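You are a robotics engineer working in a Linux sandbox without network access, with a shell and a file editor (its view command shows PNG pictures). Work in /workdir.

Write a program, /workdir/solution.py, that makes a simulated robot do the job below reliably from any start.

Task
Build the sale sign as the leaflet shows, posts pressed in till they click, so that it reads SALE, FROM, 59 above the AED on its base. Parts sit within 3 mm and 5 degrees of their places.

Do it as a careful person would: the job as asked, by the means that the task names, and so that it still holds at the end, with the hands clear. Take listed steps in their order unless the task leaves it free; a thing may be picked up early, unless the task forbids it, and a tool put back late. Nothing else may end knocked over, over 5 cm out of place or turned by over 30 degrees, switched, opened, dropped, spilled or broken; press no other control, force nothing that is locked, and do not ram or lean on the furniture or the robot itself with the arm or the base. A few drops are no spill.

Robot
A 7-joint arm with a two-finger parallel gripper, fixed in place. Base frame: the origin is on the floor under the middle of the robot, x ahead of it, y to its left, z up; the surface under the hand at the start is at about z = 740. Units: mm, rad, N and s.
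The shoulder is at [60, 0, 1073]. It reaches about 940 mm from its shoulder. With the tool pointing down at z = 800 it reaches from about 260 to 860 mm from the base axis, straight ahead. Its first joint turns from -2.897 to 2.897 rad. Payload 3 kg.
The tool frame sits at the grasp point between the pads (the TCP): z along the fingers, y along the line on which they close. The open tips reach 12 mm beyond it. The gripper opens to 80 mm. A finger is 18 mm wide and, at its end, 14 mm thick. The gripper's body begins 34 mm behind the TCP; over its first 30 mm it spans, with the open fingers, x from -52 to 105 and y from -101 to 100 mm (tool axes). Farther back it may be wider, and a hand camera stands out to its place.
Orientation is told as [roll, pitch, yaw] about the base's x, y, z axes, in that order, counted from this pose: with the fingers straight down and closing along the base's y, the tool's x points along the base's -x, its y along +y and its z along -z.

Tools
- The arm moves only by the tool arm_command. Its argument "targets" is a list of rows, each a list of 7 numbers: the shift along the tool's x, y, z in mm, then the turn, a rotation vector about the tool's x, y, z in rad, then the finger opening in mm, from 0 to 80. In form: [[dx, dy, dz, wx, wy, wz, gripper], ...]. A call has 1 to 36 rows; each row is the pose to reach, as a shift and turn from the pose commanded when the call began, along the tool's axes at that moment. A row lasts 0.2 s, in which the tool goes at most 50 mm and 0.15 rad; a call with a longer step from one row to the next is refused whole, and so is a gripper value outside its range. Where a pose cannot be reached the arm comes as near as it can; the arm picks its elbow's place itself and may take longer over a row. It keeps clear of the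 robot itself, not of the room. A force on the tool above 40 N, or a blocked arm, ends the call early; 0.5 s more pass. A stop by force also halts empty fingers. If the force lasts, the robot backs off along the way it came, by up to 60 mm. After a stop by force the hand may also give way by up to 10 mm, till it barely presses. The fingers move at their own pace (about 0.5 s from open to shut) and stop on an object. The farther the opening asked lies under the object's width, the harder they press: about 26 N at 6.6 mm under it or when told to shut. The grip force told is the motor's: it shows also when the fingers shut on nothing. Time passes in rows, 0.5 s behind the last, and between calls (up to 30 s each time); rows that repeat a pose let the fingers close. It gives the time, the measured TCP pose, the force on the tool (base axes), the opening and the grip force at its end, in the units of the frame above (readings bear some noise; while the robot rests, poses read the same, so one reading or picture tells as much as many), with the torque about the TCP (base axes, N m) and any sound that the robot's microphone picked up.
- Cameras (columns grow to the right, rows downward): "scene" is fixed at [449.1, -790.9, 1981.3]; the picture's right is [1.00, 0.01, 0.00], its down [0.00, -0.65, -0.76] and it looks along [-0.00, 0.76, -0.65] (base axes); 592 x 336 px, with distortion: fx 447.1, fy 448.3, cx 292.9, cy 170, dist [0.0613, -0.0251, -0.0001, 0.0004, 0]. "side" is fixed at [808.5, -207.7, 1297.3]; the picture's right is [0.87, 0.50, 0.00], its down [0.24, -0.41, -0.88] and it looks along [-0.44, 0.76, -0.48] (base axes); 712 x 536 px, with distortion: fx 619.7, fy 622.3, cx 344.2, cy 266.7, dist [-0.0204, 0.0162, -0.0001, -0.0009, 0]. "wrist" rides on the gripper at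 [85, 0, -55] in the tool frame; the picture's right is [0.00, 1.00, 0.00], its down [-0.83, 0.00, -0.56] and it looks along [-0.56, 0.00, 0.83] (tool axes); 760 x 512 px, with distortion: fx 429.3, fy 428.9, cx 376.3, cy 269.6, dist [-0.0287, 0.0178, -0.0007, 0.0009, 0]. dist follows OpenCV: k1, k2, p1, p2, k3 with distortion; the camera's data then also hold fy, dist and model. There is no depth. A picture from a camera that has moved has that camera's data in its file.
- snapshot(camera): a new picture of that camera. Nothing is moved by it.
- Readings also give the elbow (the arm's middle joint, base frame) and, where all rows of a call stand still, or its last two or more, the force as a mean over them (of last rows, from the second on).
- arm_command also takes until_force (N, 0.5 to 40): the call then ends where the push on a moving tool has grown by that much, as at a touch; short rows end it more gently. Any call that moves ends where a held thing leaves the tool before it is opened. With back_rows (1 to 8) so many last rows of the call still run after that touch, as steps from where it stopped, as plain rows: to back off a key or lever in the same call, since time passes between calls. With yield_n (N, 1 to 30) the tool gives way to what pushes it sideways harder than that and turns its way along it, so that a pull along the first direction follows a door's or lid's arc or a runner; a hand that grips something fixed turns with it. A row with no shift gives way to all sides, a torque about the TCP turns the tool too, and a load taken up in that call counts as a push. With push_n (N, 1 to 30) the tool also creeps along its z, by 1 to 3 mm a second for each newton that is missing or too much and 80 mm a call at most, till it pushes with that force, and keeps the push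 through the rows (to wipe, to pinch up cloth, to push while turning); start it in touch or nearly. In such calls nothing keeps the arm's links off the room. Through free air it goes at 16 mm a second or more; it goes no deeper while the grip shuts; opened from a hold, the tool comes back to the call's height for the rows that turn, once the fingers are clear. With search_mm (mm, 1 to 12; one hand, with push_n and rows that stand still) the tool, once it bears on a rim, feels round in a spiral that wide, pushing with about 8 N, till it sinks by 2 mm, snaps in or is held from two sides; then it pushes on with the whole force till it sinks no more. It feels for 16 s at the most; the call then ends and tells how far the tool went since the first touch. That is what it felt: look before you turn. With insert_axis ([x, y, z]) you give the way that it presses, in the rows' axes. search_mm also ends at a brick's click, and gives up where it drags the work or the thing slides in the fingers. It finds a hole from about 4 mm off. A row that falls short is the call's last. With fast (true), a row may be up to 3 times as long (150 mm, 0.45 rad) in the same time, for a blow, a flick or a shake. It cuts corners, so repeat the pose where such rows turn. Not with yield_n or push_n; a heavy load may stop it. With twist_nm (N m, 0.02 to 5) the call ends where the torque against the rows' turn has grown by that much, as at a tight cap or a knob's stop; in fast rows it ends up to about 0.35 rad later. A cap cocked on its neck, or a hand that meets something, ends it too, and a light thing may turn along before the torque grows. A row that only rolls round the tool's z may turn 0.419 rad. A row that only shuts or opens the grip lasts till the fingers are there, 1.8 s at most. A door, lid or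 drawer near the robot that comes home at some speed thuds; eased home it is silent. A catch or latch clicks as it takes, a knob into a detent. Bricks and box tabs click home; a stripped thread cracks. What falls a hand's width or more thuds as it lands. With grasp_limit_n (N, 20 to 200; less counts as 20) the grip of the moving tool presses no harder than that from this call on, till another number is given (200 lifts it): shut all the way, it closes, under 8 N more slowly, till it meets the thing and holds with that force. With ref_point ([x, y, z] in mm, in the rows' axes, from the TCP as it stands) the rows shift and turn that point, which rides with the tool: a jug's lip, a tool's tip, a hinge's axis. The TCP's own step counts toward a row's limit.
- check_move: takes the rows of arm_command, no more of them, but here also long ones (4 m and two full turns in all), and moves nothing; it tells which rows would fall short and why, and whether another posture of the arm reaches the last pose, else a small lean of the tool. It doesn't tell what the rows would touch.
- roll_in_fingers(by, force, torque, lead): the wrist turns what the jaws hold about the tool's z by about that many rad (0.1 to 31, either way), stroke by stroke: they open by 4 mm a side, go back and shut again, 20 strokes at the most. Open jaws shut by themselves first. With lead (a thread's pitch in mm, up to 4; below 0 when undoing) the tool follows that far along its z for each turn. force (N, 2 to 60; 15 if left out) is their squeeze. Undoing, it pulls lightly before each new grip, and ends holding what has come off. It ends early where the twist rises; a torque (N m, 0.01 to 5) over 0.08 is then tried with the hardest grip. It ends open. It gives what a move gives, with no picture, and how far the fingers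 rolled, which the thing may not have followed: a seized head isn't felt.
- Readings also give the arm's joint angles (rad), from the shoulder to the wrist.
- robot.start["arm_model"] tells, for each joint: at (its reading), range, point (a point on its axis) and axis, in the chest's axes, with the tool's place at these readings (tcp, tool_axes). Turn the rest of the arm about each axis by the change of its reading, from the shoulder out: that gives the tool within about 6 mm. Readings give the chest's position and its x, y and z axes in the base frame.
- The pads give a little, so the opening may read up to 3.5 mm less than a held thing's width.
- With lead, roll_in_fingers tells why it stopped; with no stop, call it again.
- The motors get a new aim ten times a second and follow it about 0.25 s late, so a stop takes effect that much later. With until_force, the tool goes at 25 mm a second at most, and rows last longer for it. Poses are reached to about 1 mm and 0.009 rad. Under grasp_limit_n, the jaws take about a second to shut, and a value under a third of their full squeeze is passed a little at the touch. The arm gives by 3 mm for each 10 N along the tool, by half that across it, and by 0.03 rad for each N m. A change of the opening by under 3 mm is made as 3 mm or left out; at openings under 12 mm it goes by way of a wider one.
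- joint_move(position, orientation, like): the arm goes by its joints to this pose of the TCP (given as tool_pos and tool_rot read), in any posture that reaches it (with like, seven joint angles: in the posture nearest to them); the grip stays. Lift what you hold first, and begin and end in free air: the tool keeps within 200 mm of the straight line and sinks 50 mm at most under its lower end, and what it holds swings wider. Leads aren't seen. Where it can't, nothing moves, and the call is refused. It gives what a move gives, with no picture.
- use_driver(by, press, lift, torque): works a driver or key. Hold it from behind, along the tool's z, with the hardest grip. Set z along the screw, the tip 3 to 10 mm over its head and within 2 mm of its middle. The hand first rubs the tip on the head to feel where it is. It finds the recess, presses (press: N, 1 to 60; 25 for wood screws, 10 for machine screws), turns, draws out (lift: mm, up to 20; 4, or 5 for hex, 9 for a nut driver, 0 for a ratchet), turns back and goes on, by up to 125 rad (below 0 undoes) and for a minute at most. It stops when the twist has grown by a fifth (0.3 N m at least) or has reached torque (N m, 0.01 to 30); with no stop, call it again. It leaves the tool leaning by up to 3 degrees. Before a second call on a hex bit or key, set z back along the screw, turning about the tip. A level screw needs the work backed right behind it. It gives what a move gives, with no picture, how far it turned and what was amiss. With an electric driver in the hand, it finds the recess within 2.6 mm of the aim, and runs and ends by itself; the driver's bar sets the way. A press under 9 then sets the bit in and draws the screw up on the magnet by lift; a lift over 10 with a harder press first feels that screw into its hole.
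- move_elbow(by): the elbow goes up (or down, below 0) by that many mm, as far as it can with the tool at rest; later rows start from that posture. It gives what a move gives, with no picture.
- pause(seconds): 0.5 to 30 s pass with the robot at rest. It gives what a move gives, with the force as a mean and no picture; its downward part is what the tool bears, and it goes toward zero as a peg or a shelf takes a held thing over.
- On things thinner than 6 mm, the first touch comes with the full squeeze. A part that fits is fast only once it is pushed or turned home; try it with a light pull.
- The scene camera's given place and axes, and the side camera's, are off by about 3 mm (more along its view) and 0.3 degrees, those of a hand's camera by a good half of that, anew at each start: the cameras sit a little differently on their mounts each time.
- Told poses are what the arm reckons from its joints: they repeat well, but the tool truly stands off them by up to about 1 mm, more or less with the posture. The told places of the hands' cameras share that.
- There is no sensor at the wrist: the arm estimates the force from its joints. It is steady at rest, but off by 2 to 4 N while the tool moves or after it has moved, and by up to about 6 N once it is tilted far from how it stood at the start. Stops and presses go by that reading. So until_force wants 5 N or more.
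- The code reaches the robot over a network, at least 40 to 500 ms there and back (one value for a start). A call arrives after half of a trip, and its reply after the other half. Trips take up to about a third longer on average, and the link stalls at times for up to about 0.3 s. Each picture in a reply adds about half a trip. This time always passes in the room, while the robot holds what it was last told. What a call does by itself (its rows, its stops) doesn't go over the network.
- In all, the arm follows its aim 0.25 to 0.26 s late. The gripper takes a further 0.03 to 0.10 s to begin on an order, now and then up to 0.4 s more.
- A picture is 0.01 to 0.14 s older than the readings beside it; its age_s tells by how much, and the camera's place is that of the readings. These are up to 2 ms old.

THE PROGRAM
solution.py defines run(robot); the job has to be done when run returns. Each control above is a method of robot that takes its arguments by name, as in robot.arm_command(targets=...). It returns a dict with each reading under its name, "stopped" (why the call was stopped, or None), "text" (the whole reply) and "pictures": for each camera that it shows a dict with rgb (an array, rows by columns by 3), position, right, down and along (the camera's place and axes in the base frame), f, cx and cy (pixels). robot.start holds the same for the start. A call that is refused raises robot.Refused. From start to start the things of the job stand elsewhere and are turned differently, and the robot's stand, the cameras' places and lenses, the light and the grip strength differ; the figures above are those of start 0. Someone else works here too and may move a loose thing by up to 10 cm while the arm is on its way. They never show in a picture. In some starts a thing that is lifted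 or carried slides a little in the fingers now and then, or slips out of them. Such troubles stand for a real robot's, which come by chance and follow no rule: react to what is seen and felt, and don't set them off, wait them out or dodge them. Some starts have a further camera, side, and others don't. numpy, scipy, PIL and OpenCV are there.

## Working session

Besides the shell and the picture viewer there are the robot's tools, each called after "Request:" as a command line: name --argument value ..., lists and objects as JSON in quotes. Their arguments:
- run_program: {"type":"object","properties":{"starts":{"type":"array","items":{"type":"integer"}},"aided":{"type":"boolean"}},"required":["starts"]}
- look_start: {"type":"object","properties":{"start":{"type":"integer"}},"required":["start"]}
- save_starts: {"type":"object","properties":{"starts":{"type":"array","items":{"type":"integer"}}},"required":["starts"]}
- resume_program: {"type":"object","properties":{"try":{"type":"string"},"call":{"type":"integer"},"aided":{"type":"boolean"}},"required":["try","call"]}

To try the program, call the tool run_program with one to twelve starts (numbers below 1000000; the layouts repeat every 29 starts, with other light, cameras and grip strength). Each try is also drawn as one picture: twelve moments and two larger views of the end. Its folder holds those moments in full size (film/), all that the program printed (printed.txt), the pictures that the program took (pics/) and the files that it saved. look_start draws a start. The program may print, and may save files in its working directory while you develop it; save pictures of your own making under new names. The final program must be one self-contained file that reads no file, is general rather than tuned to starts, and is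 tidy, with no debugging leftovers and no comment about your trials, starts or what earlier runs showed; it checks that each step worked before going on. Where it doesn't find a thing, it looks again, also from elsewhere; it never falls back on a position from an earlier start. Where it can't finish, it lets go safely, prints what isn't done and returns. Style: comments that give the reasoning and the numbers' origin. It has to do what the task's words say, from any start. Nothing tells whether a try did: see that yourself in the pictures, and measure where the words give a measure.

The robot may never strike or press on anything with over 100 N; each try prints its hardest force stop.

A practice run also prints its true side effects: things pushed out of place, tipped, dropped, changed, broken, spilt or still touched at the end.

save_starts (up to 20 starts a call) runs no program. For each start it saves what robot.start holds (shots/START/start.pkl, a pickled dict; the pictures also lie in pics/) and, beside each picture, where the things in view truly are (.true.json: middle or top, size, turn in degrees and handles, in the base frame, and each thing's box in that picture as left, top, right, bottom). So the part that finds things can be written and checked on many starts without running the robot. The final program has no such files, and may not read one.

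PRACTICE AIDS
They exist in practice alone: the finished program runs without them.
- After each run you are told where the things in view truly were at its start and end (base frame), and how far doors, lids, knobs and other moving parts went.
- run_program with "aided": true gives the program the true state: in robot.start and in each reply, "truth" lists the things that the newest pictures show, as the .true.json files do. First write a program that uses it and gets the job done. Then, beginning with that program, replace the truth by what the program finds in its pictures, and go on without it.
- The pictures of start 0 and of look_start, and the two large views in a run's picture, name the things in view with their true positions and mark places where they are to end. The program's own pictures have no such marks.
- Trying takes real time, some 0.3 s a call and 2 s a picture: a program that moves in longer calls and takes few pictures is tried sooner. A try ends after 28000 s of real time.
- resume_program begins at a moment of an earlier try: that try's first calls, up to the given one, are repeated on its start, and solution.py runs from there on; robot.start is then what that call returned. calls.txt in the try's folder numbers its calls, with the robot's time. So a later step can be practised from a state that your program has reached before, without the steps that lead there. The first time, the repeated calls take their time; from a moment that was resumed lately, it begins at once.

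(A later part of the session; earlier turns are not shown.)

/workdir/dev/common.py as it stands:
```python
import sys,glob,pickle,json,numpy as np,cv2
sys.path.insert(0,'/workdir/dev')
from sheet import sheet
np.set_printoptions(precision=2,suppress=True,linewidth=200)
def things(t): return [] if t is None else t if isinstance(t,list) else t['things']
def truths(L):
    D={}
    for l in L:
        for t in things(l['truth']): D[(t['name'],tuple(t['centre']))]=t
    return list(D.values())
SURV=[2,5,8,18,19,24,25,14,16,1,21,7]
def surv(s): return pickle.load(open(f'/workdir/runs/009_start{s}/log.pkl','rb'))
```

```bash
cd /workdir; cat src/30_vision.py src/35_lost.py
```

```text
# ----------------------------------------------------------------------------
# Seeing
# ----------------------------------------------------------------------------

# The wrist camera as told: it aims at the point 70 mm beyond the TCP.
CAMERA_SLANT = np.arctan2(85, 125)
CAMERA = twist([85, 0, -54.6, 0, -CAMERA_SLANT, 0]) @ at(yaw=np.pi / 2)


def finger_boxes(opening):
    """The fingers in the tool frame: pads, and the wider knuckles behind them."""
    return np.array([box(half, (side * (opening / 2 + inner), side * (opening / 2 + outer)), z)
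                     for side in (-1, 1) for half, inner, outer, z in ((9, 0, 15, (-9, 12)), (12, 5, 27, (-36, -9)))])


def hidden(points, eye, boxes, grow):
    """Which points have one of the boxes between them and the eye."""
    way = eye - points
    way = np.where(abs(way) < 1e-9, 1e-9, way)[:, None]
    t0, t1 = (boxes[:, 0] - grow - points[:, None]) / way, (boxes[:, 1] + grow - points[:, None]) / way
    enter, leave = np.minimum(t0, t1).max(-1), np.maximum(t0, t1).min(-1)
    return ((enter < leave) & (leave > 0.002) & (enter < 1)).any(1)


class View:
    """One picture of the wrist camera. `mount` leads from its told pose to its true one."""

    def __init__(self, picture, opening, mount):
        self.lens, self.opening, self.mount = picture, opening, mount
        self.told = pose(picture["position"], np.array([picture["right"], picture["down"], picture["along"]]).T)
        self.hand = self.told @ inv(CAMERA)
        self.image = cv2.GaussianBlur(picture["rgb"].astype(np.float32), (0, 0), 0.7)
        self.size = np.array(self.image.shape[1::-1])

    def place(self, thing, T=None):
        """The thing's pose in the camera's frame."""
        return inv((CAMERA if thing.held else self.told) @ self.mount) @ (thing.T if T is None else T)

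    def pixels(self, points):
        """Camera frame to pixels, by OpenCV's lens model."""
        lens = self.lens
        k1, k2, p1, p2, k3 = lens["dist"]
        depth = np.maximum(points[..., 2], 1)
        x, y = np.clip(points[..., 0] / depth, -1.5, 1.5), np.clip(points[..., 1] / depth, -1.5, 1.5)
        r = x * x + y * y
        gain = 1 + r * (k1 + r * (k2 + r * k3))
        return np.stack([lens["cx"] + lens["f"] * (x * gain + 2 * p1 * x * y + p2 * (r + 2 * x * x)),
                         lens["cy"] + lens["fy"] * (y * gain + p1 * (r + 2 * y * y) + 2 * p2 * x * y)], -1)

    def project(self, points):
        return self.pixels(carry(inv(self.told @ self.mount), points))

    def rays(self, pixels):
        """The camera's place and the directions of these pixels, in the base frame."""
        lens, camera = self.lens, self.told @ self.mount
        matrix = np.array([[lens["f"], 0, lens["cx"]], [0, lens["fy"], lens["cy"]], [0, 0, 1]])
        flat = cv2.undistortPoints(np.array(pixels, float)[:, None], matrix, np.array(lens["dist"], float))[:, 0]
        way = np.c_[flat, np.ones(len(flat))] @ camera[:3, :3].T
        return camera[:3, 3], way / norm(way, axis=1, keepdims=True)

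    def read(self, image, pixels):
        """The image at an array of pixels (rows x columns x 2)."""
        return np.concatenate([cv2.remap(image, part, None, cv2.INTER_LINEAR, borderMode=cv2.BORDER_REPLICATE)
                               for part in np.array_split(pixels.astype(np.float32), len(pixels) // 30000 + 1)])

    def shows(self, points, things):
        """Which points (camera frame) lie in the picture, with no finger and no thing before them."""
        pixels = self.pixels(points)
        seen = ((pixels > 5) & (pixels < self.size - 6)).all(1)
        blocks = [(CAMERA @ self.mount, finger_boxes(self.opening), 1.5)]
        blocks += [(inv(self.place(thing)), thing.shape.boxes, -0.05) for thing in things]
        for T, boxes, grow in blocks:
            seen[seen] = ~hidden(carry(T, points[seen]), T[:3, 3], boxes, grow)
        return seen

    def slopes(self, blur):
        """Products of the slopes along x and y (xx, xy, yy), summed over the colours."""
        dx, dy = (cv2.Sobel(self.image, -1, *d, scale=1 / 8) for d in ((1, 0), (0, 1)))
        products = np.dstack([(dx * dx).sum(-1), (dx * dy).sum(-1), (dy * dy).sum(-1)])
        return np.pad(cv2.GaussianBlur(products, (0, 0), blur)[1:-1, 1:-1], ((1, 1), (1, 1), (0, 0)))

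    def edginess(self, pixels, way, blur):
        """From 0 to 1: how clearly an edge runs this way through each pixel."""
        wx, wy = way[..., 0], way[..., 1]
        xx, xy, yy = self.read(self.slopes(blur), pixels).transpose(2, 0, 1)
        slope = np.sqrt(np.maximum((xx - yy) * (wy * wy - wx * wx) - 4 * xy * wx * wy, 0))     # across, less along
        return slope / (slope + 6)

    def colours(self):
        """Masks (0 or 1) by colour, and how warm each pixel is. All is taken relative to the table, so light and cast drop out."""
        pixels = grid(np.arange(0, self.size[0], 6), np.arange(0, self.size[1] * 0.72, 6))
        eye, way = self.rays(pixels)
        radius = norm((eye + way * (TABLE - eye[2]) / np.minimum(way[:, 2:], -0.01))[:, :2], axis=1)
        logs = np.log(cv2.GaussianBlur(self.image, (0, 0), 0.8) + 4)
        column, row = pixels[(radius > 350) & (radius < 1100)].astype(int).T
        sample = logs[row, column] if len(row) > 200 else logs[::6, ::6].reshape(-1, 3)
        logs -= np.median(sample[sample.sum(1) >= np.median(sample.sum(1))], 0)
        light, warm, yellow = logs.mean(-1), logs[..., 0] - logs[..., 1], logs[..., 1] - logs[..., 2]
        # Typical (light, warm, yellow): black plastic (-0.9, -0.04, -0.14), wood (-0.85, 0.2, 0.3),
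        # red print (-1.5, 1.0, 0), metal (-0.45, 0.04, 0.08), shadows down to (-0.4, 0, 0).
        masks = {"black": (light < -0.5) & (warm + yellow < 0.0),
                 "wood": (warm + yellow > 0.27) & (yellow > 0.12),
                 "red": (warm > 0.45) & (yellow < 0.15),
                 "warmth": warm}
        return {name: mask.astype(np.float32) for name, mask in masks.items()}


def colour_share(views, thing, points, colour, things):
    """The share of the visible ones among these points of a thing that have the colour, and their count."""
    values = [np.zeros(0)]
    for view in views:
        p = carry(view.place(thing), points)
        p = p[view.shows(p, things)]
        if len(p):
            values.append(view.read(view.colours[colour], view.pixels(p)[None])[0])
    values = np.concatenate(values)
    return values.sum() / max(len(values), 1), len(values)


def print_of(views, card, things):
    """How warm the card's front is every 2 mm; NaN where no view shows it at a fair angle."""
    width, _, height = card.shape.size
    points = grid(np.arange(7 - width / 2, width / 2 - 6, 2), [-1.6], np.arange(4, height - 3, 2))
    total, count = np.zeros((2, len(points)))
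    for view in views:
        T = view.place(card)
        p = carry(T, points)
        seen = view.shows(p, things) & (unit(p) @ T[:3, 1] > 0.3)
        total += seen * view.read(view.colours["warmth"], view.pixels(p)[None])[0]
        count += seen
    return np.where(count > 0, total / np.maximum(count, 1), np.nan)


def print_match(views, card, things):
    """How well the card's front, at its supposed pose, agrees with its known print: 1 is perfect, 0 not at all."""
    seen = print_of(views, card, things)
    both = np.isfinite(seen + card.print)
    if both.sum() < 150 or seen[both].std() < 0.06:      # a plain back varies less than that, a print by 0.3
        return 0.0
    return float(np.corrcoef(seen[both], card.print[both])[0, 1])


def outline(view, thing, things):
    """The thing's edge points that the view shows: their numbers, pixels and directions in the picture."""
    T, shape = view.place(thing), thing.shape
    index = np.nonzero(view.shows(carry(T, shape.edge), things))[0]
    pixels = view.pixels(carry(T, shape.edge[index]))
    way = view.pixels(carry(T, shape.edge[index] + shape.along[index])) - pixels
    return index, pixels, way / (norm(way, axis=1, keepdims=True) + 1e-9)


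def nearest_edges(view, pixels, way, reach):
    """Looks across each predicted edge point for the true edge: where it is, the normal, and a weight."""
    normal = way[:, ::-1] * (-1, 1)
    steps = np.arange(-reach - 1, reach + 1.01, 0.5)
    across = pixels[:, None] + normal[:, None] * steps[:, None]
    profile = sum(view.read(view.image, across + k * way[:, None]) for k in (-1.5, -0.5, 0.5, 1.5)) / 4
    slope = norm(profile[:, 2:] - profile[:, :-2], axis=-1)
    steps, middle = steps[2:-2], slope[:, 1:-1]
    merit = ((middle >= slope[:, :-2]) & (middle > slope[:, 2:])) * np.sqrt(middle) * np.exp(-(steps / reach) ** 2)
    best, rows = merit.argmax(1), np.arange(len(pixels))
    before, peak, after = (slope[rows, best + k] for k in range(3))
    offset = steps[best] + np.clip(0.25 * (before - after) / np.minimum(before - 2 * peak + after, -1e-6), -0.5, 0.5)
    weight = np.clip((peak - 2.5) / 12, 0, 1) * (merit.max(1) > 0)      # grain alone gives slopes up to 2.5
    return pixels + normal * offset[:, None], normal, weight


def votes(along):
    """Weights that give the edges of each direction an equal say: long ones alone do not show a shift along them."""
    weight = along @ (1 / np.maximum(along.sum(0), 12))
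    return weight / weight.sum()


def changed(thing, T, change):
    """A standing thing moves about its own origin, a held one about the point between the pads."""
    return change @ T if thing.held else T @ change


def fit_edges(views, group, spread, things, reaches=(4, 3, 2, 2), mount_spread=(0,) * 6):
    """Moves the first of a group (the rest stand in it) till all their edges lie on the picture's.

    The spreads say how far each of the six freedoms may be expected to be off; with a spread for
    the camera's mount, that is fitted too. Gives the share of the visible edge points that then
    meet an edge, and how many are visible.
    """
    thing = group[0]
    start, mount = thing.T, views[0].mount
    spread = np.r_[spread, mount_spread]
    free = np.nonzero(spread)[0]

    def settle(x):
        change = np.zeros(12)
        change[free] = x * spread[free]
        thing.T = changed(thing, start, twist(change[:6]))
        for view in views:
            view.mount = mount @ twist(change[6:])

    def misses(x, matches):
        settle(x)
        return np.concatenate([((view.pixels(carry(view.place(member), points)) - found) * normal).sum(1)
                               for view, member, points, found, normal, _ in matches])

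    x = np.zeros(len(free))
    for reach in reaches:
        settle(x)
        outlines = [(view, member, *outline(view, member, things)) for view in views for member in group]
        matches = [(view, member, member.shape.edge[index], *nearest_edges(view, pixels, way, reach))
                   for view, member, index, pixels, way in outlines if len(index)]
        if not matches:
            return 0.0, 0
        strength = np.concatenate([match[-1] for match in matches])
        miss = misses(x, matches)
        J = np.stack([(misses(x + step * 1e-3, matches) - miss) * 1e3 for step in np.eye(len(x))], 1)
        step = np.zeros(len(x))
        for _ in range(8):          # least squares that lets go of far-off points
            weight = strength / (1 + ((miss + J @ step) / (0.25 * reach)) ** 2)
            step = np.linalg.solve(J.T @ (J * weight[:, None]) + np.eye(len(x)), -J.T @ (weight * miss) - x)
        x += step
    met = np.minimum(strength * 4, 1) * (abs(misses(x, matches)) < 1)
    return float(met @ votes(np.vstack([member.shape.along[index] for _, member, index, _, _ in outlines]))), len(met)


def search_edges(views, thing, changes, things, cost=0.0, blur=1.0):
    """Tries the thing at each of these changes of its pose and leaves it where its edges show best."""
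    poses = changed(thing, thing.T, twist(changes) if np.ndim(changes) == 2 else changes)
    total, count = np.zeros(len(poses)), 0
    for view in views:
        index, _, way = outline(view, thing, things)
        keep = slice(None, None, len(index) // 400 + 1)
        index, way = index[keep], way[keep]
        if len(index):
            pixels = view.pixels(carry(view.place(thing, poses), thing.shape.edge[index]))
            total += view.edginess(pixels, way, blur) @ votes(thing.shape.along[index]) * len(index)
            count += len(index)
    thing.T = poses[np.argmax(total / max(count, 1) - cost)]


def flat_changes(reach, step, turn, turn_step):
    """Shifts and turns on the table, up to this reach and turn."""
    shifts, turns = np.arange(-reach, reach + 1e-6, step), np.arange(-turn, turn + 1e-6, turn_step)
    return grid(shifts, shifts, [0], [0], [0], turns)


MAP_CELL = 4.0
MAP_X, MAP_Y = np.arange(-250, 1100, MAP_CELL), np.arange(-750, 1100, MAP_CELL)


def colour_map(views, colour, height, things):
    """A plan of the table at this height: +1 where the views show the colour, -1 where not, 0 unseen."""
    points = grid(MAP_X, MAP_Y, [TABLE + height])
    total, count = np.zeros(len(points)), np.zeros(len(points))
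    for view in views:
        p = carry(inv(view.told @ view.mount), points)
        seen = view.shows(p, things)
        pixels = view.pixels(p).reshape(len(MAP_X), len(MAP_Y), 2)
        total += seen * (2 * view.read(view.colours[colour], pixels).ravel() - 1)
        count += seen
    return (total / np.maximum(count, 1)).reshape(len(MAP_X), len(MAP_Y)).astype(np.float32)


def find_patches(plan, half_x, half_y, allowed, count=3):
    """The poses at which a rectangle is best filled with the plan's colour and ringed by others."""
    radius = int((np.hypot(half_x, half_y) + 24) / MAP_CELL)
    cells = grid(*[np.arange(-radius, radius + 1) * MAP_CELL] * 2, [0])
    best, best_yaw = np.full(plan.shape, -1.0), np.zeros(plan.shape)
    for yaw in np.arange(0, np.pi, np.pi / 60):
        beyond = (abs(carry(at(yaw=-yaw), cells)[:, :2]) - (half_x, half_y)).max(1).reshape(2 * radius + 1, -1)
        inside, ring = beyond < 0, (beyond > 3) & (beyond < 20)
        score = cv2.filter2D(plan, -1, (inside / inside.sum() - ring / ring.sum()) / 2, borderType=cv2.BORDER_CONSTANT)
        best_yaw[score > best] = yaw
        best = np.maximum(best, score)
    x, y = np.meshgrid(MAP_X, MAP_Y, indexing="ij")
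    best[~allowed(x, y)] = -1
    found = []
    while len(found) < count and best.max() > 0.4:
        cell = np.unravel_index(best.argmax(), best.shape)
        found.append((float(best[cell]), at(x[cell], y[cell], TABLE, best_yaw[cell])))
        best[np.hypot(x - x[cell], y - y[cell]) < 60] = -1
    return found


def find_leaflet(views):
    """The leaflet, as an obstacle: its print is matched between views, and a leaning board laid through it."""
    sift = cv2.SIFT_create(1500)
    marks = []
    for view in views:
        keys, traits = sift.detectAndCompute(cv2.cvtColor(view.lens["rgb"], cv2.COLOR_RGB2GRAY), None)
        if len(keys) > 1:
            marks.append((*view.rays([key.pt for key in keys]), traits))
    points = [np.zeros((0, 3))]
    for (eye_a, ways_a, traits_a), (eye_b, ways_b, traits_b) in itertools.combinations(marks, 2):
        pairs = [(m.queryIdx, m.trainIdx) for m, second in cv2.BFMatcher().knnMatch(traits_a, traits_b, 2)
                 if m.distance < 0.85 * second.distance]
        if pairs and norm(eye_a - eye_b) > 60:
            a, b = ways_a[[i for i, _ in pairs]], ways_b[[j for _, j in pairs]]
            normal = np.cross(a, b)
            size = norm(normal, axis=1) + 1e-9
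            depth = (np.cross(eye_b - eye_a, b) * normal).sum(1) / size ** 2
            meet = abs(normal @ (eye_b - eye_a)) / size < 4         # the two rays pass within 4 mm
            points.append((eye_a + a * depth[:, None])[meet & (depth > 200)])
    points = np.vstack(points)
    points = points[(points[:, 2] > TABLE + 15) & (points[:, 2] < TABLE + 275)]
    best = (0, None, None, None)
    for yaw in np.arange(-np.pi, np.pi, 0.02):
        p = carry(at(z=-TABLE, yaw=-yaw), points)
        foot = p[:, 1] - p[:, 2] * np.tan(LEAFLET_LEAN)      # where the board's lower edge would be
        votes = abs(foot[:, None] - foot[::4]) < 8
        if votes.size and votes.sum(0).max() > best[0]:
            on_board = votes[:, votes.sum(0).argmax()]
            best = (on_board.sum(), yaw, np.median(foot[on_board]), p[on_board])
    count, yaw, foot, p = best
    if count < 30 or np.ptp(p[:, 2]) < 120:
        return None
    p = p[abs(p[:, 0] - np.median(p[:, 0])) < LEAFLET_SIZE[0] * 0.8]
    left, right = np.percentile(p[:, 0], (2, 98))
    # It is somewhere between the two places at which it would still cover all that was matched.
    span = (min(left, right - LEAFLET_SIZE[0] + 20), max(right, left + LEAFLET_SIZE[0] - 20))
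    return Thing("leaflet", Shape([box(span, (-4, 60), (0, LEAFLET_SIZE[1] + 5))], step=50),
                 at(z=TABLE, yaw=yaw) @ twist([0, foot, 0, -LEAFLET_LEAN, 0, 0]))


# ----------------------------------------------------------------------------
# Finding a part that has fallen and may lie any way
# ----------------------------------------------------------------------------

def strange_strokes(view, things):
    """Straight edges in the picture that no known thing accounts for: their two ends in pixels."""
    image = view.image
    channels = (255 * np.sqrt(image.mean(-1) / 255), 128 + 2 * (image[..., 0] - image[..., 2]))   # light, and hue
    found = [cv2.createLineSegmentDetector().detect(np.clip(c, 0, 255).astype(np.uint8))[0] for c in channels]
    ends = np.vstack([np.zeros((0, 1, 4))] + [f for f in found if f is not None]).reshape(-1, 2, 2)
    ends = ends[norm(ends[:, 1] - ends[:, 0], axis=1) > 18]
    if not len(ends):
        return ends
    known = np.zeros(image.shape[:2], np.float32)
    for thing in things:
        _, pixels, way = outline(view, thing, things)
        cv2.polylines(known, np.stack([pixels - 3 * way, pixels + 3 * way], 1).round().astype(np.int32), False, 1, 4)
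    points = np.linspace(ends[:, 0], ends[:, 1], 9, axis=1)
    eye, way = view.rays(points[:, 4])
    foot = eye + way * (TABLE - eye[2]) / np.minimum(way[:, 2:], -0.01)
    open_table = view.shows(carry(inv(view.told @ view.mount), foot), [t for t in things if t.name == "leaflet"])
    ends = ends[open_table & (view.read(known, points).mean(1) < 0.7)]
    return ends[np.argsort(-norm(ends[:, 1] - ends[:, 0], axis=1))[:40]]


def strange_lines(views, things):
    """Those edges in space, the clearest first: both ends slide along their rays till the other views agree."""
    heights = np.r_[np.arange(0, 60, 2.0), np.arange(60, 270, 4.0)]
    heights = TABLE + grid(heights, heights)
    lines = []
    for view in views:
        for stroke in strange_strokes(view, things):
            eye, way = view.rays(stroke)
            ends = eye + way * ((heights - eye[2]) / np.minimum(way[:, 2], -0.01))[..., None]
            length = norm(ends[:, 1] - ends[:, 0], axis=1)
            fits = (length < LONG + 15) & on_table_top(*ends.mean(1)[:, :2].T)
            if not fits.any():
                continue
            ends, length, agree = ends[fits], length[fits], []
            for other in views:
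                if other is not view:
                    pixels = other.project(np.linspace(ends[:, 0], ends[:, 1], 8, axis=1).reshape(-1, 3)).reshape(-1, 8, 2)
                    agree.append(other.edginess(pixels, unit(pixels[:, -1:] - pixels[:, :1]), 0.8).mean(1))
            score = np.sort(agree, axis=0)[-3:].mean(0) - 0.0003 * (ends[..., 2].mean(1) - TABLE)
            best = score.argmax()
            lines.append((score[best] * np.sqrt(length[best]), ends[best]))
    return [ends for _, ends in sorted(lines, key=lambda line: -line[0])]


def poses_along(line, shape):
    """All poses in which one of the shape's long edges runs along this line, and it stays above the table."""
    way, length, poses = unit(line[1] - line[0]), norm(line[1] - line[0]), []
    level = unit(np.cross(UP + (0.01, 0, 0), way))
    frame = pose(line.mean(0), np.array([way, level, np.cross(way, level)]).T)
    for k in np.nonzero(shape.size > max(length - 12, 30))[0]:
        axes = np.roll(np.eye(3), -k, axis=0)
        half, spare = axes @ shape.size / 2, max(shape.size[k] - length, 0) / 2 + 3
        stick = half[1:].min() > 2         # a stick comes to rest on a face; a card may lean any way
        rolls = np.arange(0, 2 * np.pi, np.pi / 2 / (1 if stick else int(half[1:].max() / 2)))
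        moves = frame @ twist(grid(np.arange(-spare, spare, 2.5), [0], [0], rolls, [0], [0]))
        for side in (1, -1) if stick else (1,):
            poses.append(moves @ at(0, half[1], side * half[2]) @ pose(axes=axes) @ at(*-shape.middle))
    poses = np.concatenate(poses or [np.zeros((0, 4, 4))])
    return poses[carry(poses, grid(*shape.hull[0].T))[..., 2].min(1) > TABLE - 6]


def rough_match(views, shape, poses):
    """How well the shape's main body shows at each pose, with no regard to what may stand before it."""
    body = Shape(shape.hull[:1], step=shape.size.max() / 10)
    weight, scores = np.sqrt(votes(body.along)), []
    for view in views:
        T = inv(view.told @ view.mount) @ poses
        points = carry(T, body.edge)
        pixels = view.pixels(points)
        way = unit(view.pixels(carry(T, body.edge + body.along)) - pixels)
        one, other = ((points * (carry(T, face) - T[:, None, :3, 3])).sum(-1) < 0 for face in body.faces)
        scores.append((view.edginess(pixels, way, 1.2) * (one | other)) @ weight / ((one | other) @ weight + 1e-9))
    return np.sort(scores, axis=0)[-3:].mean(0)


def half_turns(shape):
    """The four poses that leave the shape's main body where it is."""
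    turns = twist(np.c_[np.zeros((4, 3)), np.pi * np.eye(4)[:, 1:]])
    return at(*shape.middle) @ turns @ at(*-shape.middle)


def hone(views, part, things):
    """From a rough pose to a close one: across as a whole, then each end by itself, then lengthwise."""
    shape = part.shape
    k = shape.size.argmax()
    axes, half = np.roll(np.eye(3), -k, axis=0), shape.size[k] / 2
    middle = at(*shape.middle) @ inv(pose(axes=axes))      # a frame with its x along the part
    for reach, blur in ((14, 1.2), (5, 0.8)):
        steps = np.linspace(-reach, reach, 21)
        swings = grid([0], [0], [0], [0], steps / half / 2, steps / half / 2)
        for changes, end in ((grid([0], steps, steps, [0], [0], [0]), 0), (swings, half), (swings, -half),
                             (grid(np.arange(-2 * reach, 2 * reach + 0.1, 0.5), [0], [0], [0], [0], [0]), 0)):
            pivot = middle @ at(end)
            search_edges(views, part, pivot @ twist(changes) @ inv(pivot), things, blur=blur)
    turn = np.roll((0.02 if shape.size.min() > 4 else 0.05, 0.02, 0.02), k)
    return fit_edges(views, [part], (2, 2, 2, *turn), things, (3, 2, 2))


def sunk(poses, shape, things):
    """How deep the shape would be in other things, at each pose."""
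    return -room(poses, shape.skin[::len(shape.skin) // 100 + 1], things + [TABLE_TOP])


def find_fallen(views, part, others, guesses=()):
    """Sets the part to the pose that the views bear out best, and gives the share of its edges met there."""
    shape, rough = part.shape, []
    for line in strange_lines(views, others)[:24]:
        poses = poses_along(line, shape)
        if len(poses):
            score = rough_match(views, shape, poses)
            best = np.argsort(-score)[:150]
            score = score[best] - 0.03 * np.maximum(sunk(poses[best], shape, others) - 3, 0)
            rough.append((score.max(), poses[best[score.argmax()]]))
    starts = list(guesses)
    for _, T in sorted(rough, key=lambda r: -r[0]):
        if len(starts) < 5 and all(norm(carry(T, shape.middle) - carry(other, shape.middle)) > 8 for other in starts):
            starts.append(T)
    # A post's ends differ, and so do its sides, but a rough match does not tell.
    turns = [at(yaw=yaw) @ turn for yaw in (0, np.pi / 2) for turn in half_turns(shape)[:2]] if shape in POSTS else [np.eye(4)]
    found = [(0.0, None)]
    for T, turn in itertools.product(starts, turns):
        part.local = T @ turn
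        share, count = hone(views, part, others + [part])
        found.append((share * min(count / 150, 1) - 0.05 * max(sunk([part.T], shape, others)[0] - 2, 0), part.T))
        log("  cand", share, count, found[-1][0], carry(part.T, shape.middle), part.T[2, :3])  #DBG
    share, part.local = max(found, key=lambda f: f[0])
    return share
```

```bash
cd /workdir; cat src/50_plan.py dev/dbg.py dev/load.py; cat build.sh
```

```text
# ----------------------------------------------------------------------------
# Where the arm can go
# ----------------------------------------------------------------------------

# The hand in the tool frame, from its description and from pictures of it.
HAND = skin([box(21, 103, (-34, -66)), box(29, 103, (-66, -105)), box(38, 95, (-105, -150)),   # body
             box((-53, -28), 35, (-40, -80)),                           # the box on its back
             box((72, 110), 15, (-46, -84)), box((28, 85), 8, (-66, -100))], 8)     # camera and stalk
TABLE_TOP = Thing("table", Shape([box(1, 1, 1)]), at(z=TABLE))
TABLE_TOP.shape.hull = np.array([box(2000, 2000, (-300, 0))])


def distance(points, things, most=120.0):
    """From each point to the nearest of the things, up to a limit; below 0 inside one."""
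    flat = points.reshape(-1, 3)
    nearest = np.full(len(flat), float(most))
    for thing in things:
        p = carry(inv(thing.T), flat)
        hull = thing.shape.hull
        near = np.nonzero(((p > hull[:, 0].min(0) - nearest.max()) & (p < hull[:, 1].max(0) + nearest.max())).all(1))[0]
        for low, high in hull:
            beyond = np.maximum(low - p[near], p[near] - high)
            nearest[near] = np.minimum(nearest[near], norm(np.maximum(beyond, 0), axis=1) + np.minimum(beyond.max(1), 0))
    return nearest.reshape(points.shape[:-1])


def room(poses, points, things):
    """For each pose, the least distance of points that ride with it from the things."""
    return distance(carry(np.array(poses), points), things, 30).min(1)


def hand_room(poses, opening, things):
    """Room left once the hand is given 4 mm and the fingers, which have to come close, 1 mm."""
    things = things + [TABLE_TOP]
    return np.minimum(room(poses, HAND, things) - 4, room(poses, skin(finger_boxes(opening), 6), things) - 1)


def line(A, B, step=20.0):
    """Poses from A to B, both included."""
    change = untwist(inv(A) @ B)
    count = int(max(norm(change[:3]), norm(change[3:]) * 150) / step) + 2
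    return [A @ twist(change * share) for share in np.linspace(0, 1, count)]


class Kinematics:
    """The arm as robot.start["arm_model"] describes it, for many postures at once."""

    def __init__(self, start):
        model = start["arm_model"]
        chest = pose(start["chest position"], np.array(start["chest axes"]).T)
        self.zero = np.array(model["at"])
        self.low, self.high = np.array(model["range"]).T + [[0.05], [-0.05]]
        self.low[3] = 0.72          # the elbow is straight at 0.47; stopping here costs 6 mm of reach
        self.point = carry(chest, model["point"])
        self.axis = np.array(model["axis"]) @ chest[:3, :3].T
        self.axis /= norm(self.axis, axis=1, keepdims=True)
        self.cross = np.cross(np.eye(3)[None], self.axis[:, None])
        self.tool = chest @ pose(model["tcp"], np.array(model["tool_axes"]).T)
        self.shoulder = self.point[1]
        # A table of the wrist's three joints, and how each entry turns the tool.
        self.bends = grid(*np.linspace(self.low, self.high, 16).T[4:])
        self.bent = self.forward(np.c_[np.tile(self.zero[:4], (len(self.bends), 1)), self.bends])[:, :3, :3].reshape(-1, 9)
        # Balls (link, middle, radius) round elbow, forearm and wrist. The forearm bulges to one side.
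        elbow, wrist, tcp = self.point[3], self.point[4], self.tool[:3, 3]
        hinge, forearm, side, back = self.axis[3], self.axis[4], self.axis[5], -self.tool[:3, 2]
        head = tcp + back * ((wrist - tcp) @ back)
        balls = ([(3, elbow + hinge * s, 62) for s in (-55, 0, 55)]
                 + [(4, wrist - forearm * s, 60) for s in (220, 270, 320)]
                 + [(4, wrist - forearm * s + side * out, r) for s, out, r in ((180, 45, 50), (140, 70, 40), (100, 80, 38), (55, 85, 42))]
                 + [(4, wrist + side * s, 52) for s in (-20, 15, 50, 85)]
                 + [(5, (wrist + head) / 2, 52)] + [(5, head + back * s, 50) for s in (-25, 10, 45)]
                 + [(6, tcp + back * s, 48) for s in (125, 150)])
        self.ball_link, self.ball_middle, self.ball_radius = (np.array(column) for column in zip(*balls))

    def links(self, q):
        """How each link has moved since the start: (postures, 7, 4, 4)."""
        turn = (np.atleast_2d(q) - self.zero)[..., None, None]
        R = np.eye(3) + np.sin(turn) * self.cross + (1 - np.cos(turn)) * (self.cross @ self.cross)
        T = np.zeros(R.shape[:2] + (4, 4))
        T[..., :3, :3], T[..., 3, 3] = R, 1
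        T[..., :3, 3] = self.point - (R @ self.point[..., None])[..., 0]
        for j in range(1, 7):
            T[:, j] = T[:, j - 1] @ T[:, j]
        return T

    def forward(self, q):
        return self.links(q)[:, 6] @ self.tool

    def balls(self, q):
        L = self.links(q)[:, self.ball_link]
        return (L[..., :3, :3] @ self.ball_middle[..., None])[..., 0] + L[..., :3, 3]

    def room(self, q, things):
        """Room left once the arm is given 10 mm."""
        return (distance(self.balls(q), things + [TABLE_TOP]) - self.ball_radius).min(1) - 10

    def solve(self, goal, seeds):
        """The least change of each seed that reaches the goal, and which of them do."""
        q = np.clip(np.atleast_2d(seeds), self.low, self.high)
        for _ in range(25):
            L = self.links(q)
            T = L[:, 6] @ self.tool
            turn = Rotation.from_matrix(goal[:3, :3] @ T[:, :3, :3].transpose(0, 2, 1)).as_rotvec()
            miss = np.c_[(goal[:3, 3] - T[:, :3, 3]) / 300, turn]       # 300 mm weigh as 1 rad
            good = norm(miss, axis=1) < 1e-3
            if good.all():
                break
            axis = (L[..., :3, :3] @ self.axis[..., None])[..., 0]
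            point = (L[..., :3, :3] @ self.point[..., None])[..., 0] + L[..., :3, 3]
            J = np.concatenate([np.cross(axis, T[:, None, :3, 3] - point) / 300, axis], 2)
            for _ in range(2):      # the second time without the joints that push on their limits
                step = (J @ np.linalg.solve(J.transpose(0, 2, 1) @ J + 3e-4 * np.eye(6), miss[..., None]))[..., 0]
                J = J * ~(((q <= self.low) & (step < 0)) | ((q >= self.high) & (step > 0)))[..., None]
            q = np.clip(q + step * np.minimum(1, 0.4 / (abs(step).max(1, keepdims=True) + 1e-9)), self.low, self.high)
        return q, good

    def within_reach(self, T):
        """A quick test: shoulder to wrist is 713 mm at most, and the wrist lies 207 behind and 88 beside the TCP."""
        p = carry(inv(T), self.shoulder)
        return np.hypot(np.hypot(p[0], p[1]) - 88, p[2] + 207) < 713

    def seeds(self, T):
        """Postures with the elbow above, swung more or less to either side, and the wrist bent to suit."""
        x, y, z = carry(T, [0, 0, -207]) - self.shoulder
        stretch = np.clip(np.hypot(x, y) / 800, 0.4, 1)
        q = np.array([[np.arctan2(y, x) - swing * 0.6, 2 * stretch - 1.1 - (z + 50) / 600, swing, 3.9 - 2.9 * stretch, 0, 0, 0]
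                      for swing in (0, -0.4, 0.4, -0.8, 0.8, -1.3, 1.3)])
        wanted = self.links(q)[:, 3, :3, :3].transpose(0, 2, 1) @ T[:3, :3]
        q[:, 4:] = self.bends[(wanted.reshape(-1, 9) @ self.bent.T).argmax(1)]
        return q

    def follow(self, poses, things, seeds=None):
        """The best postures along these poses, with their cost; None if out of reach or in collision."""
        if not all(self.within_reach(T) for T in poses):
            return None
        q = self.seeds(poses[0]) if seeds is None else np.atleast_2d(seeds)
        path = np.zeros((len(q), 0, 7))
        for T in poses:
            q, good = self.solve(T, q)
            q, path = q[good], np.concatenate([path, q[:, None]], 1)[good]
            if not len(q):
                return None
        free = self.room(path.reshape(-1, 7), things).reshape(len(q), -1).min(1)
        slack = np.minimum(path - self.low, self.high - path).min((1, 2))
        cost = abs(q[:, 2]) + 0.06 * np.maximum(30 - free, 0) + 6 * np.maximum(0.2 - slack, 0) + 1e3 * (free < 0)
        return (cost.min(), path[cost.argmin()]) if cost.min() < 1e3 else None

    def route(self, q_from, q_to, opening, things, load):
        """A free way between two postures: straight up, over by the joints, straight down.

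        Gives the postures of the joint moves; the first lies above q_from and the last above q_to.
        `load` are the points, in the tool frame, of what the hand holds.
        """
        def spare(q):
            poses = self.forward(q)
            free = np.minimum(hand_room(poses, opening, things), self.room(q, things))
            return free if load is None else np.minimum(free, room(poses, load, things + [TABLE_TOP]) - 4)

        def rungs(q):
            """Postures above this one. Far out, the arm gets higher if it draws in a little as it rises."""
            T, ladders = self.forward(q)[0], []
            inward = (self.shoulder - T[:3, 3]) * (1, 1, 0)
            for slant in (0, 0.12, 0.3):
                found = [q]
                for height in range(25, 330, 25):
                    above, good = self.solve(at(*height * (UP + slant * inward / norm(inward))) @ T, found[-1])
                    if not good[0]:
                        break
                    found.append(above[0])
                free = spare(np.array(found))
                blocked = np.cumsum(free < min(free[0], 3) - 2) > 0
                ladders.append([q for q, f, b in zip(found, free, blocked) if f > 10 and not b])
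                if len(ladders[-1]) > 6:
                    break
            return max(ladders, key=len)

        def free_between(a, b):
            q = np.linspace(a, b, int(abs(b - a) @ (40, 40, 25, 25, 15, 15, 8)) + 2)
            return all(spare(q[k::4]).min() > 10 for k in (2, 0, 1, 3) if k < len(q))

        ups, downs = rungs(np.array(q_from)), rungs(np.array(q_to))
        for i, j in sorted(itertools.product(range(0, len(ups)), range(0, len(downs))), key=sum):
            if (i % 2 == 0 or i == len(ups) - 1) and (j % 2 == 0 or j == len(downs) - 1) and free_between(ups[i], downs[j]):
                return [ups[i], downs[j]]
        # Far out the arm cannot go high, so draw in towards the robot on the way.
        for up, down in zip(ups[-1:] + ups[:1], downs[-1:] + downs[:1]) if ups and downs else ():
            for lean, bend in ((-0.1, 1.5), (-0.3, 1.7), (-0.6, 2.0), (0.1, 1.9)):
                a, b = ([q[0] + 0.7 * q[2], lean, 0, bend, 0, np.pi - bend + lean, q[6]] for q in (up, down))
                for way in ([up, (np.array(a) + b) / 2, down], [up, a, down], [up, b, down], [up, a, b, down]):
                    way = np.array(way)
                    if all(free_between(p, q) for p, q in zip(way, way[1:])):
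                        return list(way)
        return None


import pickle as _pk, time as _time
np.set_printoptions(precision=2, suppress=True, linewidth=200)
_LOG=[]; _KEPT=[]; _STATE={'t':0,'truth':None}
def _fmt(a):
    if isinstance(a,(float,np.floating)): return '%.2f'%a
    if isinstance(a,np.ndarray): return '['+' '.join('%.1f'%x if abs(x)>=10 else '%.2f'%x for x in a.ravel())+']'
    if isinstance(a,(list,tuple)): return '('+' '.join(_fmt(x) for x in a)+')'
    return str(a)
def log(*a): _LOG.append('%5.0f #%d '%(_STATE['t'],len(_KEPT)-1)+' '.join(_fmt(x) for x in a))
def odd(r):
    _STATE['t']=r['time_s']
    extra=[l for l in r['text'].split('\n') if l.split(':')[0] not in ('time_s','tool_pos','tool_rot','contact_force','torque','opening','finger_force','joint angles','elbow','chest position','chest axes','mean force','stops so far') and not l.startswith('joints allow') and 'changed by as much' not in l and l.strip()]
    if extra: log('  !!',extra)
def _picture(self):
    r=self.robot.snapshot(camera='wrist'); _STATE['truth']=r.get('truth'); return r['pictures']['wrist']
Arm.picture=_picture
def keep(job,view):
    p=dict(view.lens); p['rgb']=cv2.imencode('.png',p['rgb'])[1]
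    S=job.scene; every=[S.base,S.holder,S.rack,S.bar]+S.parts
    _KEPT.append(dict(pic=p,opening=view.opening,mount=view.mount,q=job.arm.q,T=job.arm.T,truth=_STATE['truth'],t=_STATE['t'],prints=[t.print for t in every] if any(t.lost for t in every) else None,table=S.table,flags=[(t.lost,t.read) for t in every],leaflet=S.leaflet and (S.leaflet.shape.boxes,S.leaflet.T),
        state=[(t.name,None if t.on is None else every.index(t.on),t.local,t.held) for t in every]))
def compare(job):
    T=_STATE['truth']
    if not T: return
    for t in (T if isinstance(T,list) else T['things']):
        for n,th in (('sign base',job.scene.base),('post holder',job.scene.holder),('card rack',job.scene.rack),('black top bar',job.scene.bar)):
            if t['name']==n and not th.held and th.local is not None: log('truth',n,th.T[:2,3]-t['centre'][:2],np.degrees(wrap(yaw_of(th.T)-np.radians(t['yaw']))))
def finish():
    open('log.txt','w').write('\n'.join(_LOG)+'\n'); _pk.dump(_KEPT,open('kept.pkl','wb'))
_NAMES={'first long post':'long post','second long post':'long post','short post':'short post','5':'five','9':'nine','FROM':'red word','SALE':'white word','top bar':'top bar'}
def true_of(part):
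    T=[t for t in (_STATE['truth'] or []) if _NAMES.get(part.name,'?') in t['name']]
    if part.local is not None: T=sorted(T,key=lambda t:norm(t['centre']-carry(part.T,part.shape.middle)))[:1]
    return [(np.array(t['centre']),t['tilt']) for t in T]
_PLAN={'drop':0.0,'slide':0.0,'only':None}; _HAD=set()
def mishap(job,when,way=None):
    part,arm=job.load,job.arm
    if part is None or (part.name,when) in _HAD: return
    _HAD.add((part.name,when))
    if _PLAN['only'] and part.name not in _PLAN['only']: return
    rng=np.random.default_rng(int(abs(job.scene.base.T[0,3])*1000)+len(_HAD))
    if when=='lift' and rng.random()<_PLAN['slide']:
        s=rng.uniform(5,14 if part.shape in CARDS else 11 if part.shape is BAR else 23); th=rng.normal()*0.02
        arm.jaws(arm.opening+5); arm.move(raised(arm.aim,s)@twist([0,0,0,0,th,0])); arm.jaws(0); log('FORCED SLIDE',s,th*1e3)
    if when=='carry' and rng.random()<_PLAN['drop']:
        f=rng.uniform(0.15,0.9); K=job.kinematics; q=way[0]+f*(way[1]-way[0]); T=K.forward(q)[0]; arm.jump(T,q)
        d=unit(K.forward(q+0.05*(way[1]-way[0]))[0][:3,3]-T[:3,3])*rng.uniform(3,12); d=inv(T)[:3,:3]@d
        rows=[[*(d*(i+1)).tolist(),0,0,0,0 if i<1 else arm.opening+8] for i in range(4)]
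        arm.aim=arm.aim@twist(rows[-1][:6]); arm.note(arm.robot.arm_command(targets=rows)); arm.grip=1.; arm.jaws(0); log('FORCED DROP',f,arm.T[:3,3]); job.went(True)
from common import *
import time
for f in sorted(glob.glob('/workdir/src/*.py')): exec(compile(open(f).read(),f,'exec'))
def true_pose(T,name,k=0):
    t=[t for t in T if t['name']==name][k]; return at(*t['centre'][:2],TABLE,np.radians(t['yaw']))
def true_fixtures(T):
    return dict(base=true_pose(T,'sign base'),bar=true_pose(T,'black top bar'),holder=true_pose(T,'short post')@at(60),rack=true_pose(T,'red word strip')@at(-10,62.5))
def err(A,B,sym=False):
    d=inv(A)@B; y=np.degrees(yaw_of(d))
    if sym: y=(y+90)%180-90
    return np.r_[d[:2,3],y].round(1)
def draw(view,items,things,scale=1):
    im=cv2.resize(view.lens['rgb'][:,:,::-1],None,fx=scale,fy=scale,interpolation=cv2.INTER_CUBIC)
    for t in items:
        i,p,w=outline(view,t,things)
        if len(i)==0: continue
        f,n,wt=nearest_edges(view,p,w,2); e=abs(((f-p)*n).sum(1))
        for a,b,c in zip(p,wt,e): cv2.circle(im,tuple(((a+.5)*scale-.5).round().astype(int).tolist()),1,(255,0,0) if b<.1 else (0,255,0) if c<1 else (0,0,255),-1)
    return im
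def log(*a): print(*a) if VERBOSE else None
VERBOSE=False
def odd(r): pass
def keep(*a): pass
def compare(*a): pass
def rundir(r,s): return glob.glob(f'/workdir/runs/{r:03d}_start{s}')[0]
_K={}
def kept(r,s):
    if (r,s) not in _K: _K[r,s]=pickle.load(open(rundir(r,s)+'/kept.pkl','rb'))
    return _K[r,s]
def restore(k):
    p=dict(k['pic']); p['rgb']=cv2.imdecode(p['rgb'],1); v=View(p,k['opening'],k['mount']); S=Scene(); every=[S.base,S.holder,S.rack,S.bar]+S.parts
    for t,(n,on,local,held) in zip(every,k['state']): t.name,t.on,t.local,t.held=n,None if on is None else every[on],local,held
    if k['leaflet']: S.leaflet=Thing('leaflet',Shape(k['leaflet'][0],step=50),k['leaflet'][1])
    S.table=k.get('table')
    for t,p in zip(every,k.get('prints') or []): t.print=p
    for t,f in zip(every,k.get('flags') or []): t.lost,t.read=f
    return v,S
def mishap(*a): pass
def true_of(*a): pass
#!/bin/bash
cd /workdir
if [ "$1" = final ]; then cat src/*.py | grep -v '#DBG' > solution.py; else cat src/*.py dev/dbg.py $1 > solution.py; fi
python -m py_compile solution.py && wc -l solution.py
```

```bash
cd /workdir/dev; cat show.py; python show.py 19 1 "66 67 68 69" 2 760; grep -v " way \|cand" ../runs/019_start8/log.txt | sed -n '/== 5/,$p' | cut -c1-160 | head -150
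```

```text
from load import *
r,s=int(sys.argv[1]),int(sys.argv[2]); idx=eval(sys.argv[3]); K=kept(r,s); ims=[]
for i in idx:
    v,S=restore(K[i]); ims.append(draw(v,S.things(but=[S.leaflet]) if len(sys.argv)<7 else [],S.things(),2 if len(sys.argv)>5 and int(sys.argv[5])>760 else 1))
sheet(ims,'/workdir/v/sheet.png',int(sys.argv[4]) if len(sys.argv)>4 else 3,int(sys.argv[5]) if len(sys.argv)>5 else 520,list(idx))
  592 #43 == 5
  592 #43 plan base 1.61 [-4.00 0.00 93.0] [0.00 0.00 -1.00] [-41.0 0.00 34.0] [0.00 0.00 -1.00]
  604 #44 check card rack 0.89 [-0.14 -0.11 0.00 0.00 0.00 -2.09]
  604 #44 check 5 0.91 [-0.05 0.22 0.12 6.15 0.00 3.40]
  609 #45 grasp off [0.52 -1.20 -0.05 7.99 -0.08 0.53] 2.90
  612 #45 FORCED SLIDE 7.52 31.98
  615 #46 held (0.49 0.80) [-0.09 2.88 -135.3]
  615 #46 load 0.80 [-0.09 -0.22 2.88 5.02 -135.3 0.67] 14.38
  615 #46 SLIPPED
  618 #46 down [0.00 0.00] True 19.06 0
  623 #46 down [0.00 1.50] True 19.59 0
  630 #46 down [0.00 -1.50] True 5.24 0
  636 #46 down [0.00 3.00] True 19.25 0
  642 #46 down [0.00 -3.00] True 19.22 0
  648 #46 down [0.00 4.50] True 19.32 0
  654 #46 down [0.00 -4.50] True 19.19 0
  658 #47 held (0.66 0.68) [0.62 -2.14 -75.4]
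  658 #47 load 0.66 [0.03 -0.27 -0.09 5.77 0.67 2.37] 0.92
  658 #47 check card rack 0.91 [-0.02 -0.23 0.00 0.00 0.00 0.54]
  658 #47 off [0.53 -0.33 8.33 -3.06 -1.34 -1.83]
  660 #48 check card rack 0.87 [-0.04 0.22 0.00 0.00 0.00 -0.16]
  660 #48 off [-0.32 -0.13 3.22 -2.94 -1.20 -1.54]
  663 #48 down [0.00 0.00] True 7.95 0.00
  668 #48 down [0.00 1.50] True 8.22 0.00
  672 #48 down [0.00 -1.50] True 7.65 0.00
  677 #48 down [0.00 3.00] True 8.22 0.00
  682 #48 down [0.00 -3.00] True 7.75 0.00
  687 #48 down [0.00 4.50] True 8.03 0.00
  692 #48 down [0.00 -4.50] True 8.05 0.00
  703 #49 held (0.53 0.93) [-0.67 6.44 93.8]
  703 #49 load 0.93 [-0.67 -0.20 6.44 -2.20 93.8 -1.97] 13.41
  707 #50 held (0.88 0.88) [0.12 -0.19 -0.40]
  707 #50 load 0.88 [0.05 -0.17 -0.08 -1.64 -0.21 -0.77] 0.21
  707 #50 off [0.14 0.09 11.5 -1.01 -1.23 -4.07]
  712 #51 down [0.00 0.00] True 1.34 0.00
  714 #51 search 5 [278.0 522.0 790.0]
  729 #54 found 3 0.65 [279.5 520.5 788.1] (([278.0 521.0 790.0] 0))
  748 #57 found 3 0.89 [279.1 521.6 790.0] (([278.0 521.0 790.0] 0))
  748 #57 orient (0.91 0.00 0.59 0.00)
  748 #57 lies None True [0.00 0.00 1.00] [279.1 521.6 790.0]
  748 #57 plan base 1.33 [-4.00 0.00 93.0] [0.00 0.00 -1.00] [-41.0 0.00 34.0] [0.00 0.00 -1.00]
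  756 #58 check base 0.72 [0.46 0.31 0.00 0.00 0.00 -9.07]
  761 #59 check 5 0.86 [-0.22 -0.18 0.00 0.00 0.00 0.38]
  766 #60 grasp off [0.73 -0.52 -0.07 -0.39 -0.85 -1.07] 2.90
  768 #61 held (0.86 0.86) [0.04 -0.41 2.37]
  768 #61 load 0.86 [0.01 -0.23 -0.37 -2.32 2.17 -0.43] 0.51
  775 #62 held (0.92 0.92) [0.08 -0.38 2.14]
  775 #62 load 0.92 [0.26 -0.17 -0.09 -1.28 -1.32 0.92] 0.37
  775 #62 check base 0.78 [-0.31 0.03 0.00 0.00 0.00 2.37]
  775 #62 off [0.21 -0.67 7.72 1.09 -0.42 -8.32]
  777 #63 check base 0.78 [0.22 0.12 0.00 0.00 0.00 0.77]
  777 #63 off [0.04 0.15 3.67 0.48 -0.96 -0.30]
  788 #63 down [0.00 0.00] False 67.57 68.00
  795 #64 check base 0.70 [0.09 0.04 0.00 0.00 0.00 -2.56]
  795 #64 seated 5 1.00 50 1.25 0.83
  795 #64 == 9
  795 #64 slide card rack [19.9 -54.2 0.00 0.00 0.00 -0.00] False
  806 #65 check card rack 0.88 [-0.68 -0.34 0.00 0.00 0.00 -0.51]
  815 #65 slid [155.7 630.0 769.5] [-0.30 2.10 0.30] 20.20
  822 #66 locate card rack 0.65
  822 #66 found again card rack [0.34 -0.21 0.00]
  822 #66 plan base 2.42 [4.00 0.00 93.0] [0.00 0.00 -1.00] [41.0 0.00 34.0] [0.00 0.00 -1.00]
  832 #67 check card rack 0.77 [-1.11 0.38 0.00 0.00 0.00 0.96]
  832 #67 check 9 0.94 [0.33 0.09 0.13 1.98 0.00 -0.09]
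  837 #68 grasp off [0.23 -0.28 -0.61 -0.85 3.84 -1.11] 2.90
  839 #69 held (0.48 0.93) [0.28 13.7 -1.30]
  839 #69 load 0.93 [0.28 -0.11 13.7 -0.00 -1.30 0.07] 13.77
  839 #69 SLIPPED
  842 #69 down [0.00 0.00] False 0.46 0
  845 #69 plan base 2.44 [4.00 0.00 93.0] [0.00 0.00 -1.00] [41.0 0.00 34.0] [0.00 0.00 -1.00]
  849 #70 check card rack 0.79 [-0.13 0.40 0.00 0.00 0.00 0.29]
  849 #70 check 9 0.86 [0.00 0.53 -0.02 103.7 -0.08 1.57]
  854 #71 grasp off [0.17 -1.25 0.22 0.05 -1.64 2.10] 2.90
  857 #72 held (0.96 0.98) [0.31 -0.45 -1.47]
  857 #72 load 0.96 [0.17 -0.20 -0.24 -1.83 -0.15 -0.62] 0.37
  869 #73 held (0.48 1.00) [0.27 12.8 -4.79]
  869 #73 load 1.00 [0.27 -0.10 12.8 -3.86 -4.79 -1.91] 13.02
  874 #74 held (1.00 1.00) [0.25 -0.40 -1.49]
  874 #74 load 1.00 [0.16 -0.21 -0.25 -2.48 -1.02 -0.07] 0.38
  874 #74 check base 0.81 [-0.35 0.04 0.00 0.00 0.00 0.90]
  874 #74 off [0.52 -1.13 8.13 3.45 -4.29 -2.85]
  876 #75 check base 0.78 [-0.03 -0.08 0.00 0.00 0.00 2.27]
  876 #75 off [0.03 0.38 2.89 0.42 3.64 -4.52]
  887 #75 down [0.00 0.00] False 67.73 68.00
  894 #76 check base 0.68 [0.45 0.03 0.00 0.00 0.00 -2.22]
  894 #76 seated 9 0.99 60 2.87 0.91
  894 #76 search 9 [423.3 521.7 824.0]
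  897 #77 check base 0.69 [0.01 0.00 0.00 0.00 0.00 0.02]
  897 #77 seated 9 0.99 59 2.90 0.91
  915 #80 found 3 0.45 [424.9 516.2 823.2] (([422.0 521.0 824.0] 0))
  934 #83 found 3 0.50 [424.1 518.3 823.7] (([422.0 521.0 824.0] 0))
  934 #83 orient (0.00 0.00 0.00 0.00)
  945 #84 orient (0.74 0.00 0.47 0.00)
  945 #84 lies None True [-0.05 0.00 1.00] [424.1 518.3 823.7]
  945 #84 GIVEUP the 9 cannot be brought within reachTraceback (most recent call last):
  File "/workdir/dev/show.py", line 2, in <module>
    r,s=int(sys.argv[1]),int(sys.argv[2]); idx=eval(sys.argv[3]); K=kept(r,s); ims=[]
                                               ~~~~^^^^^^^^^^^^^
  File "<string>", line 1
    66 67 68 69
       ^^
SyntaxError: invalid syntax
```

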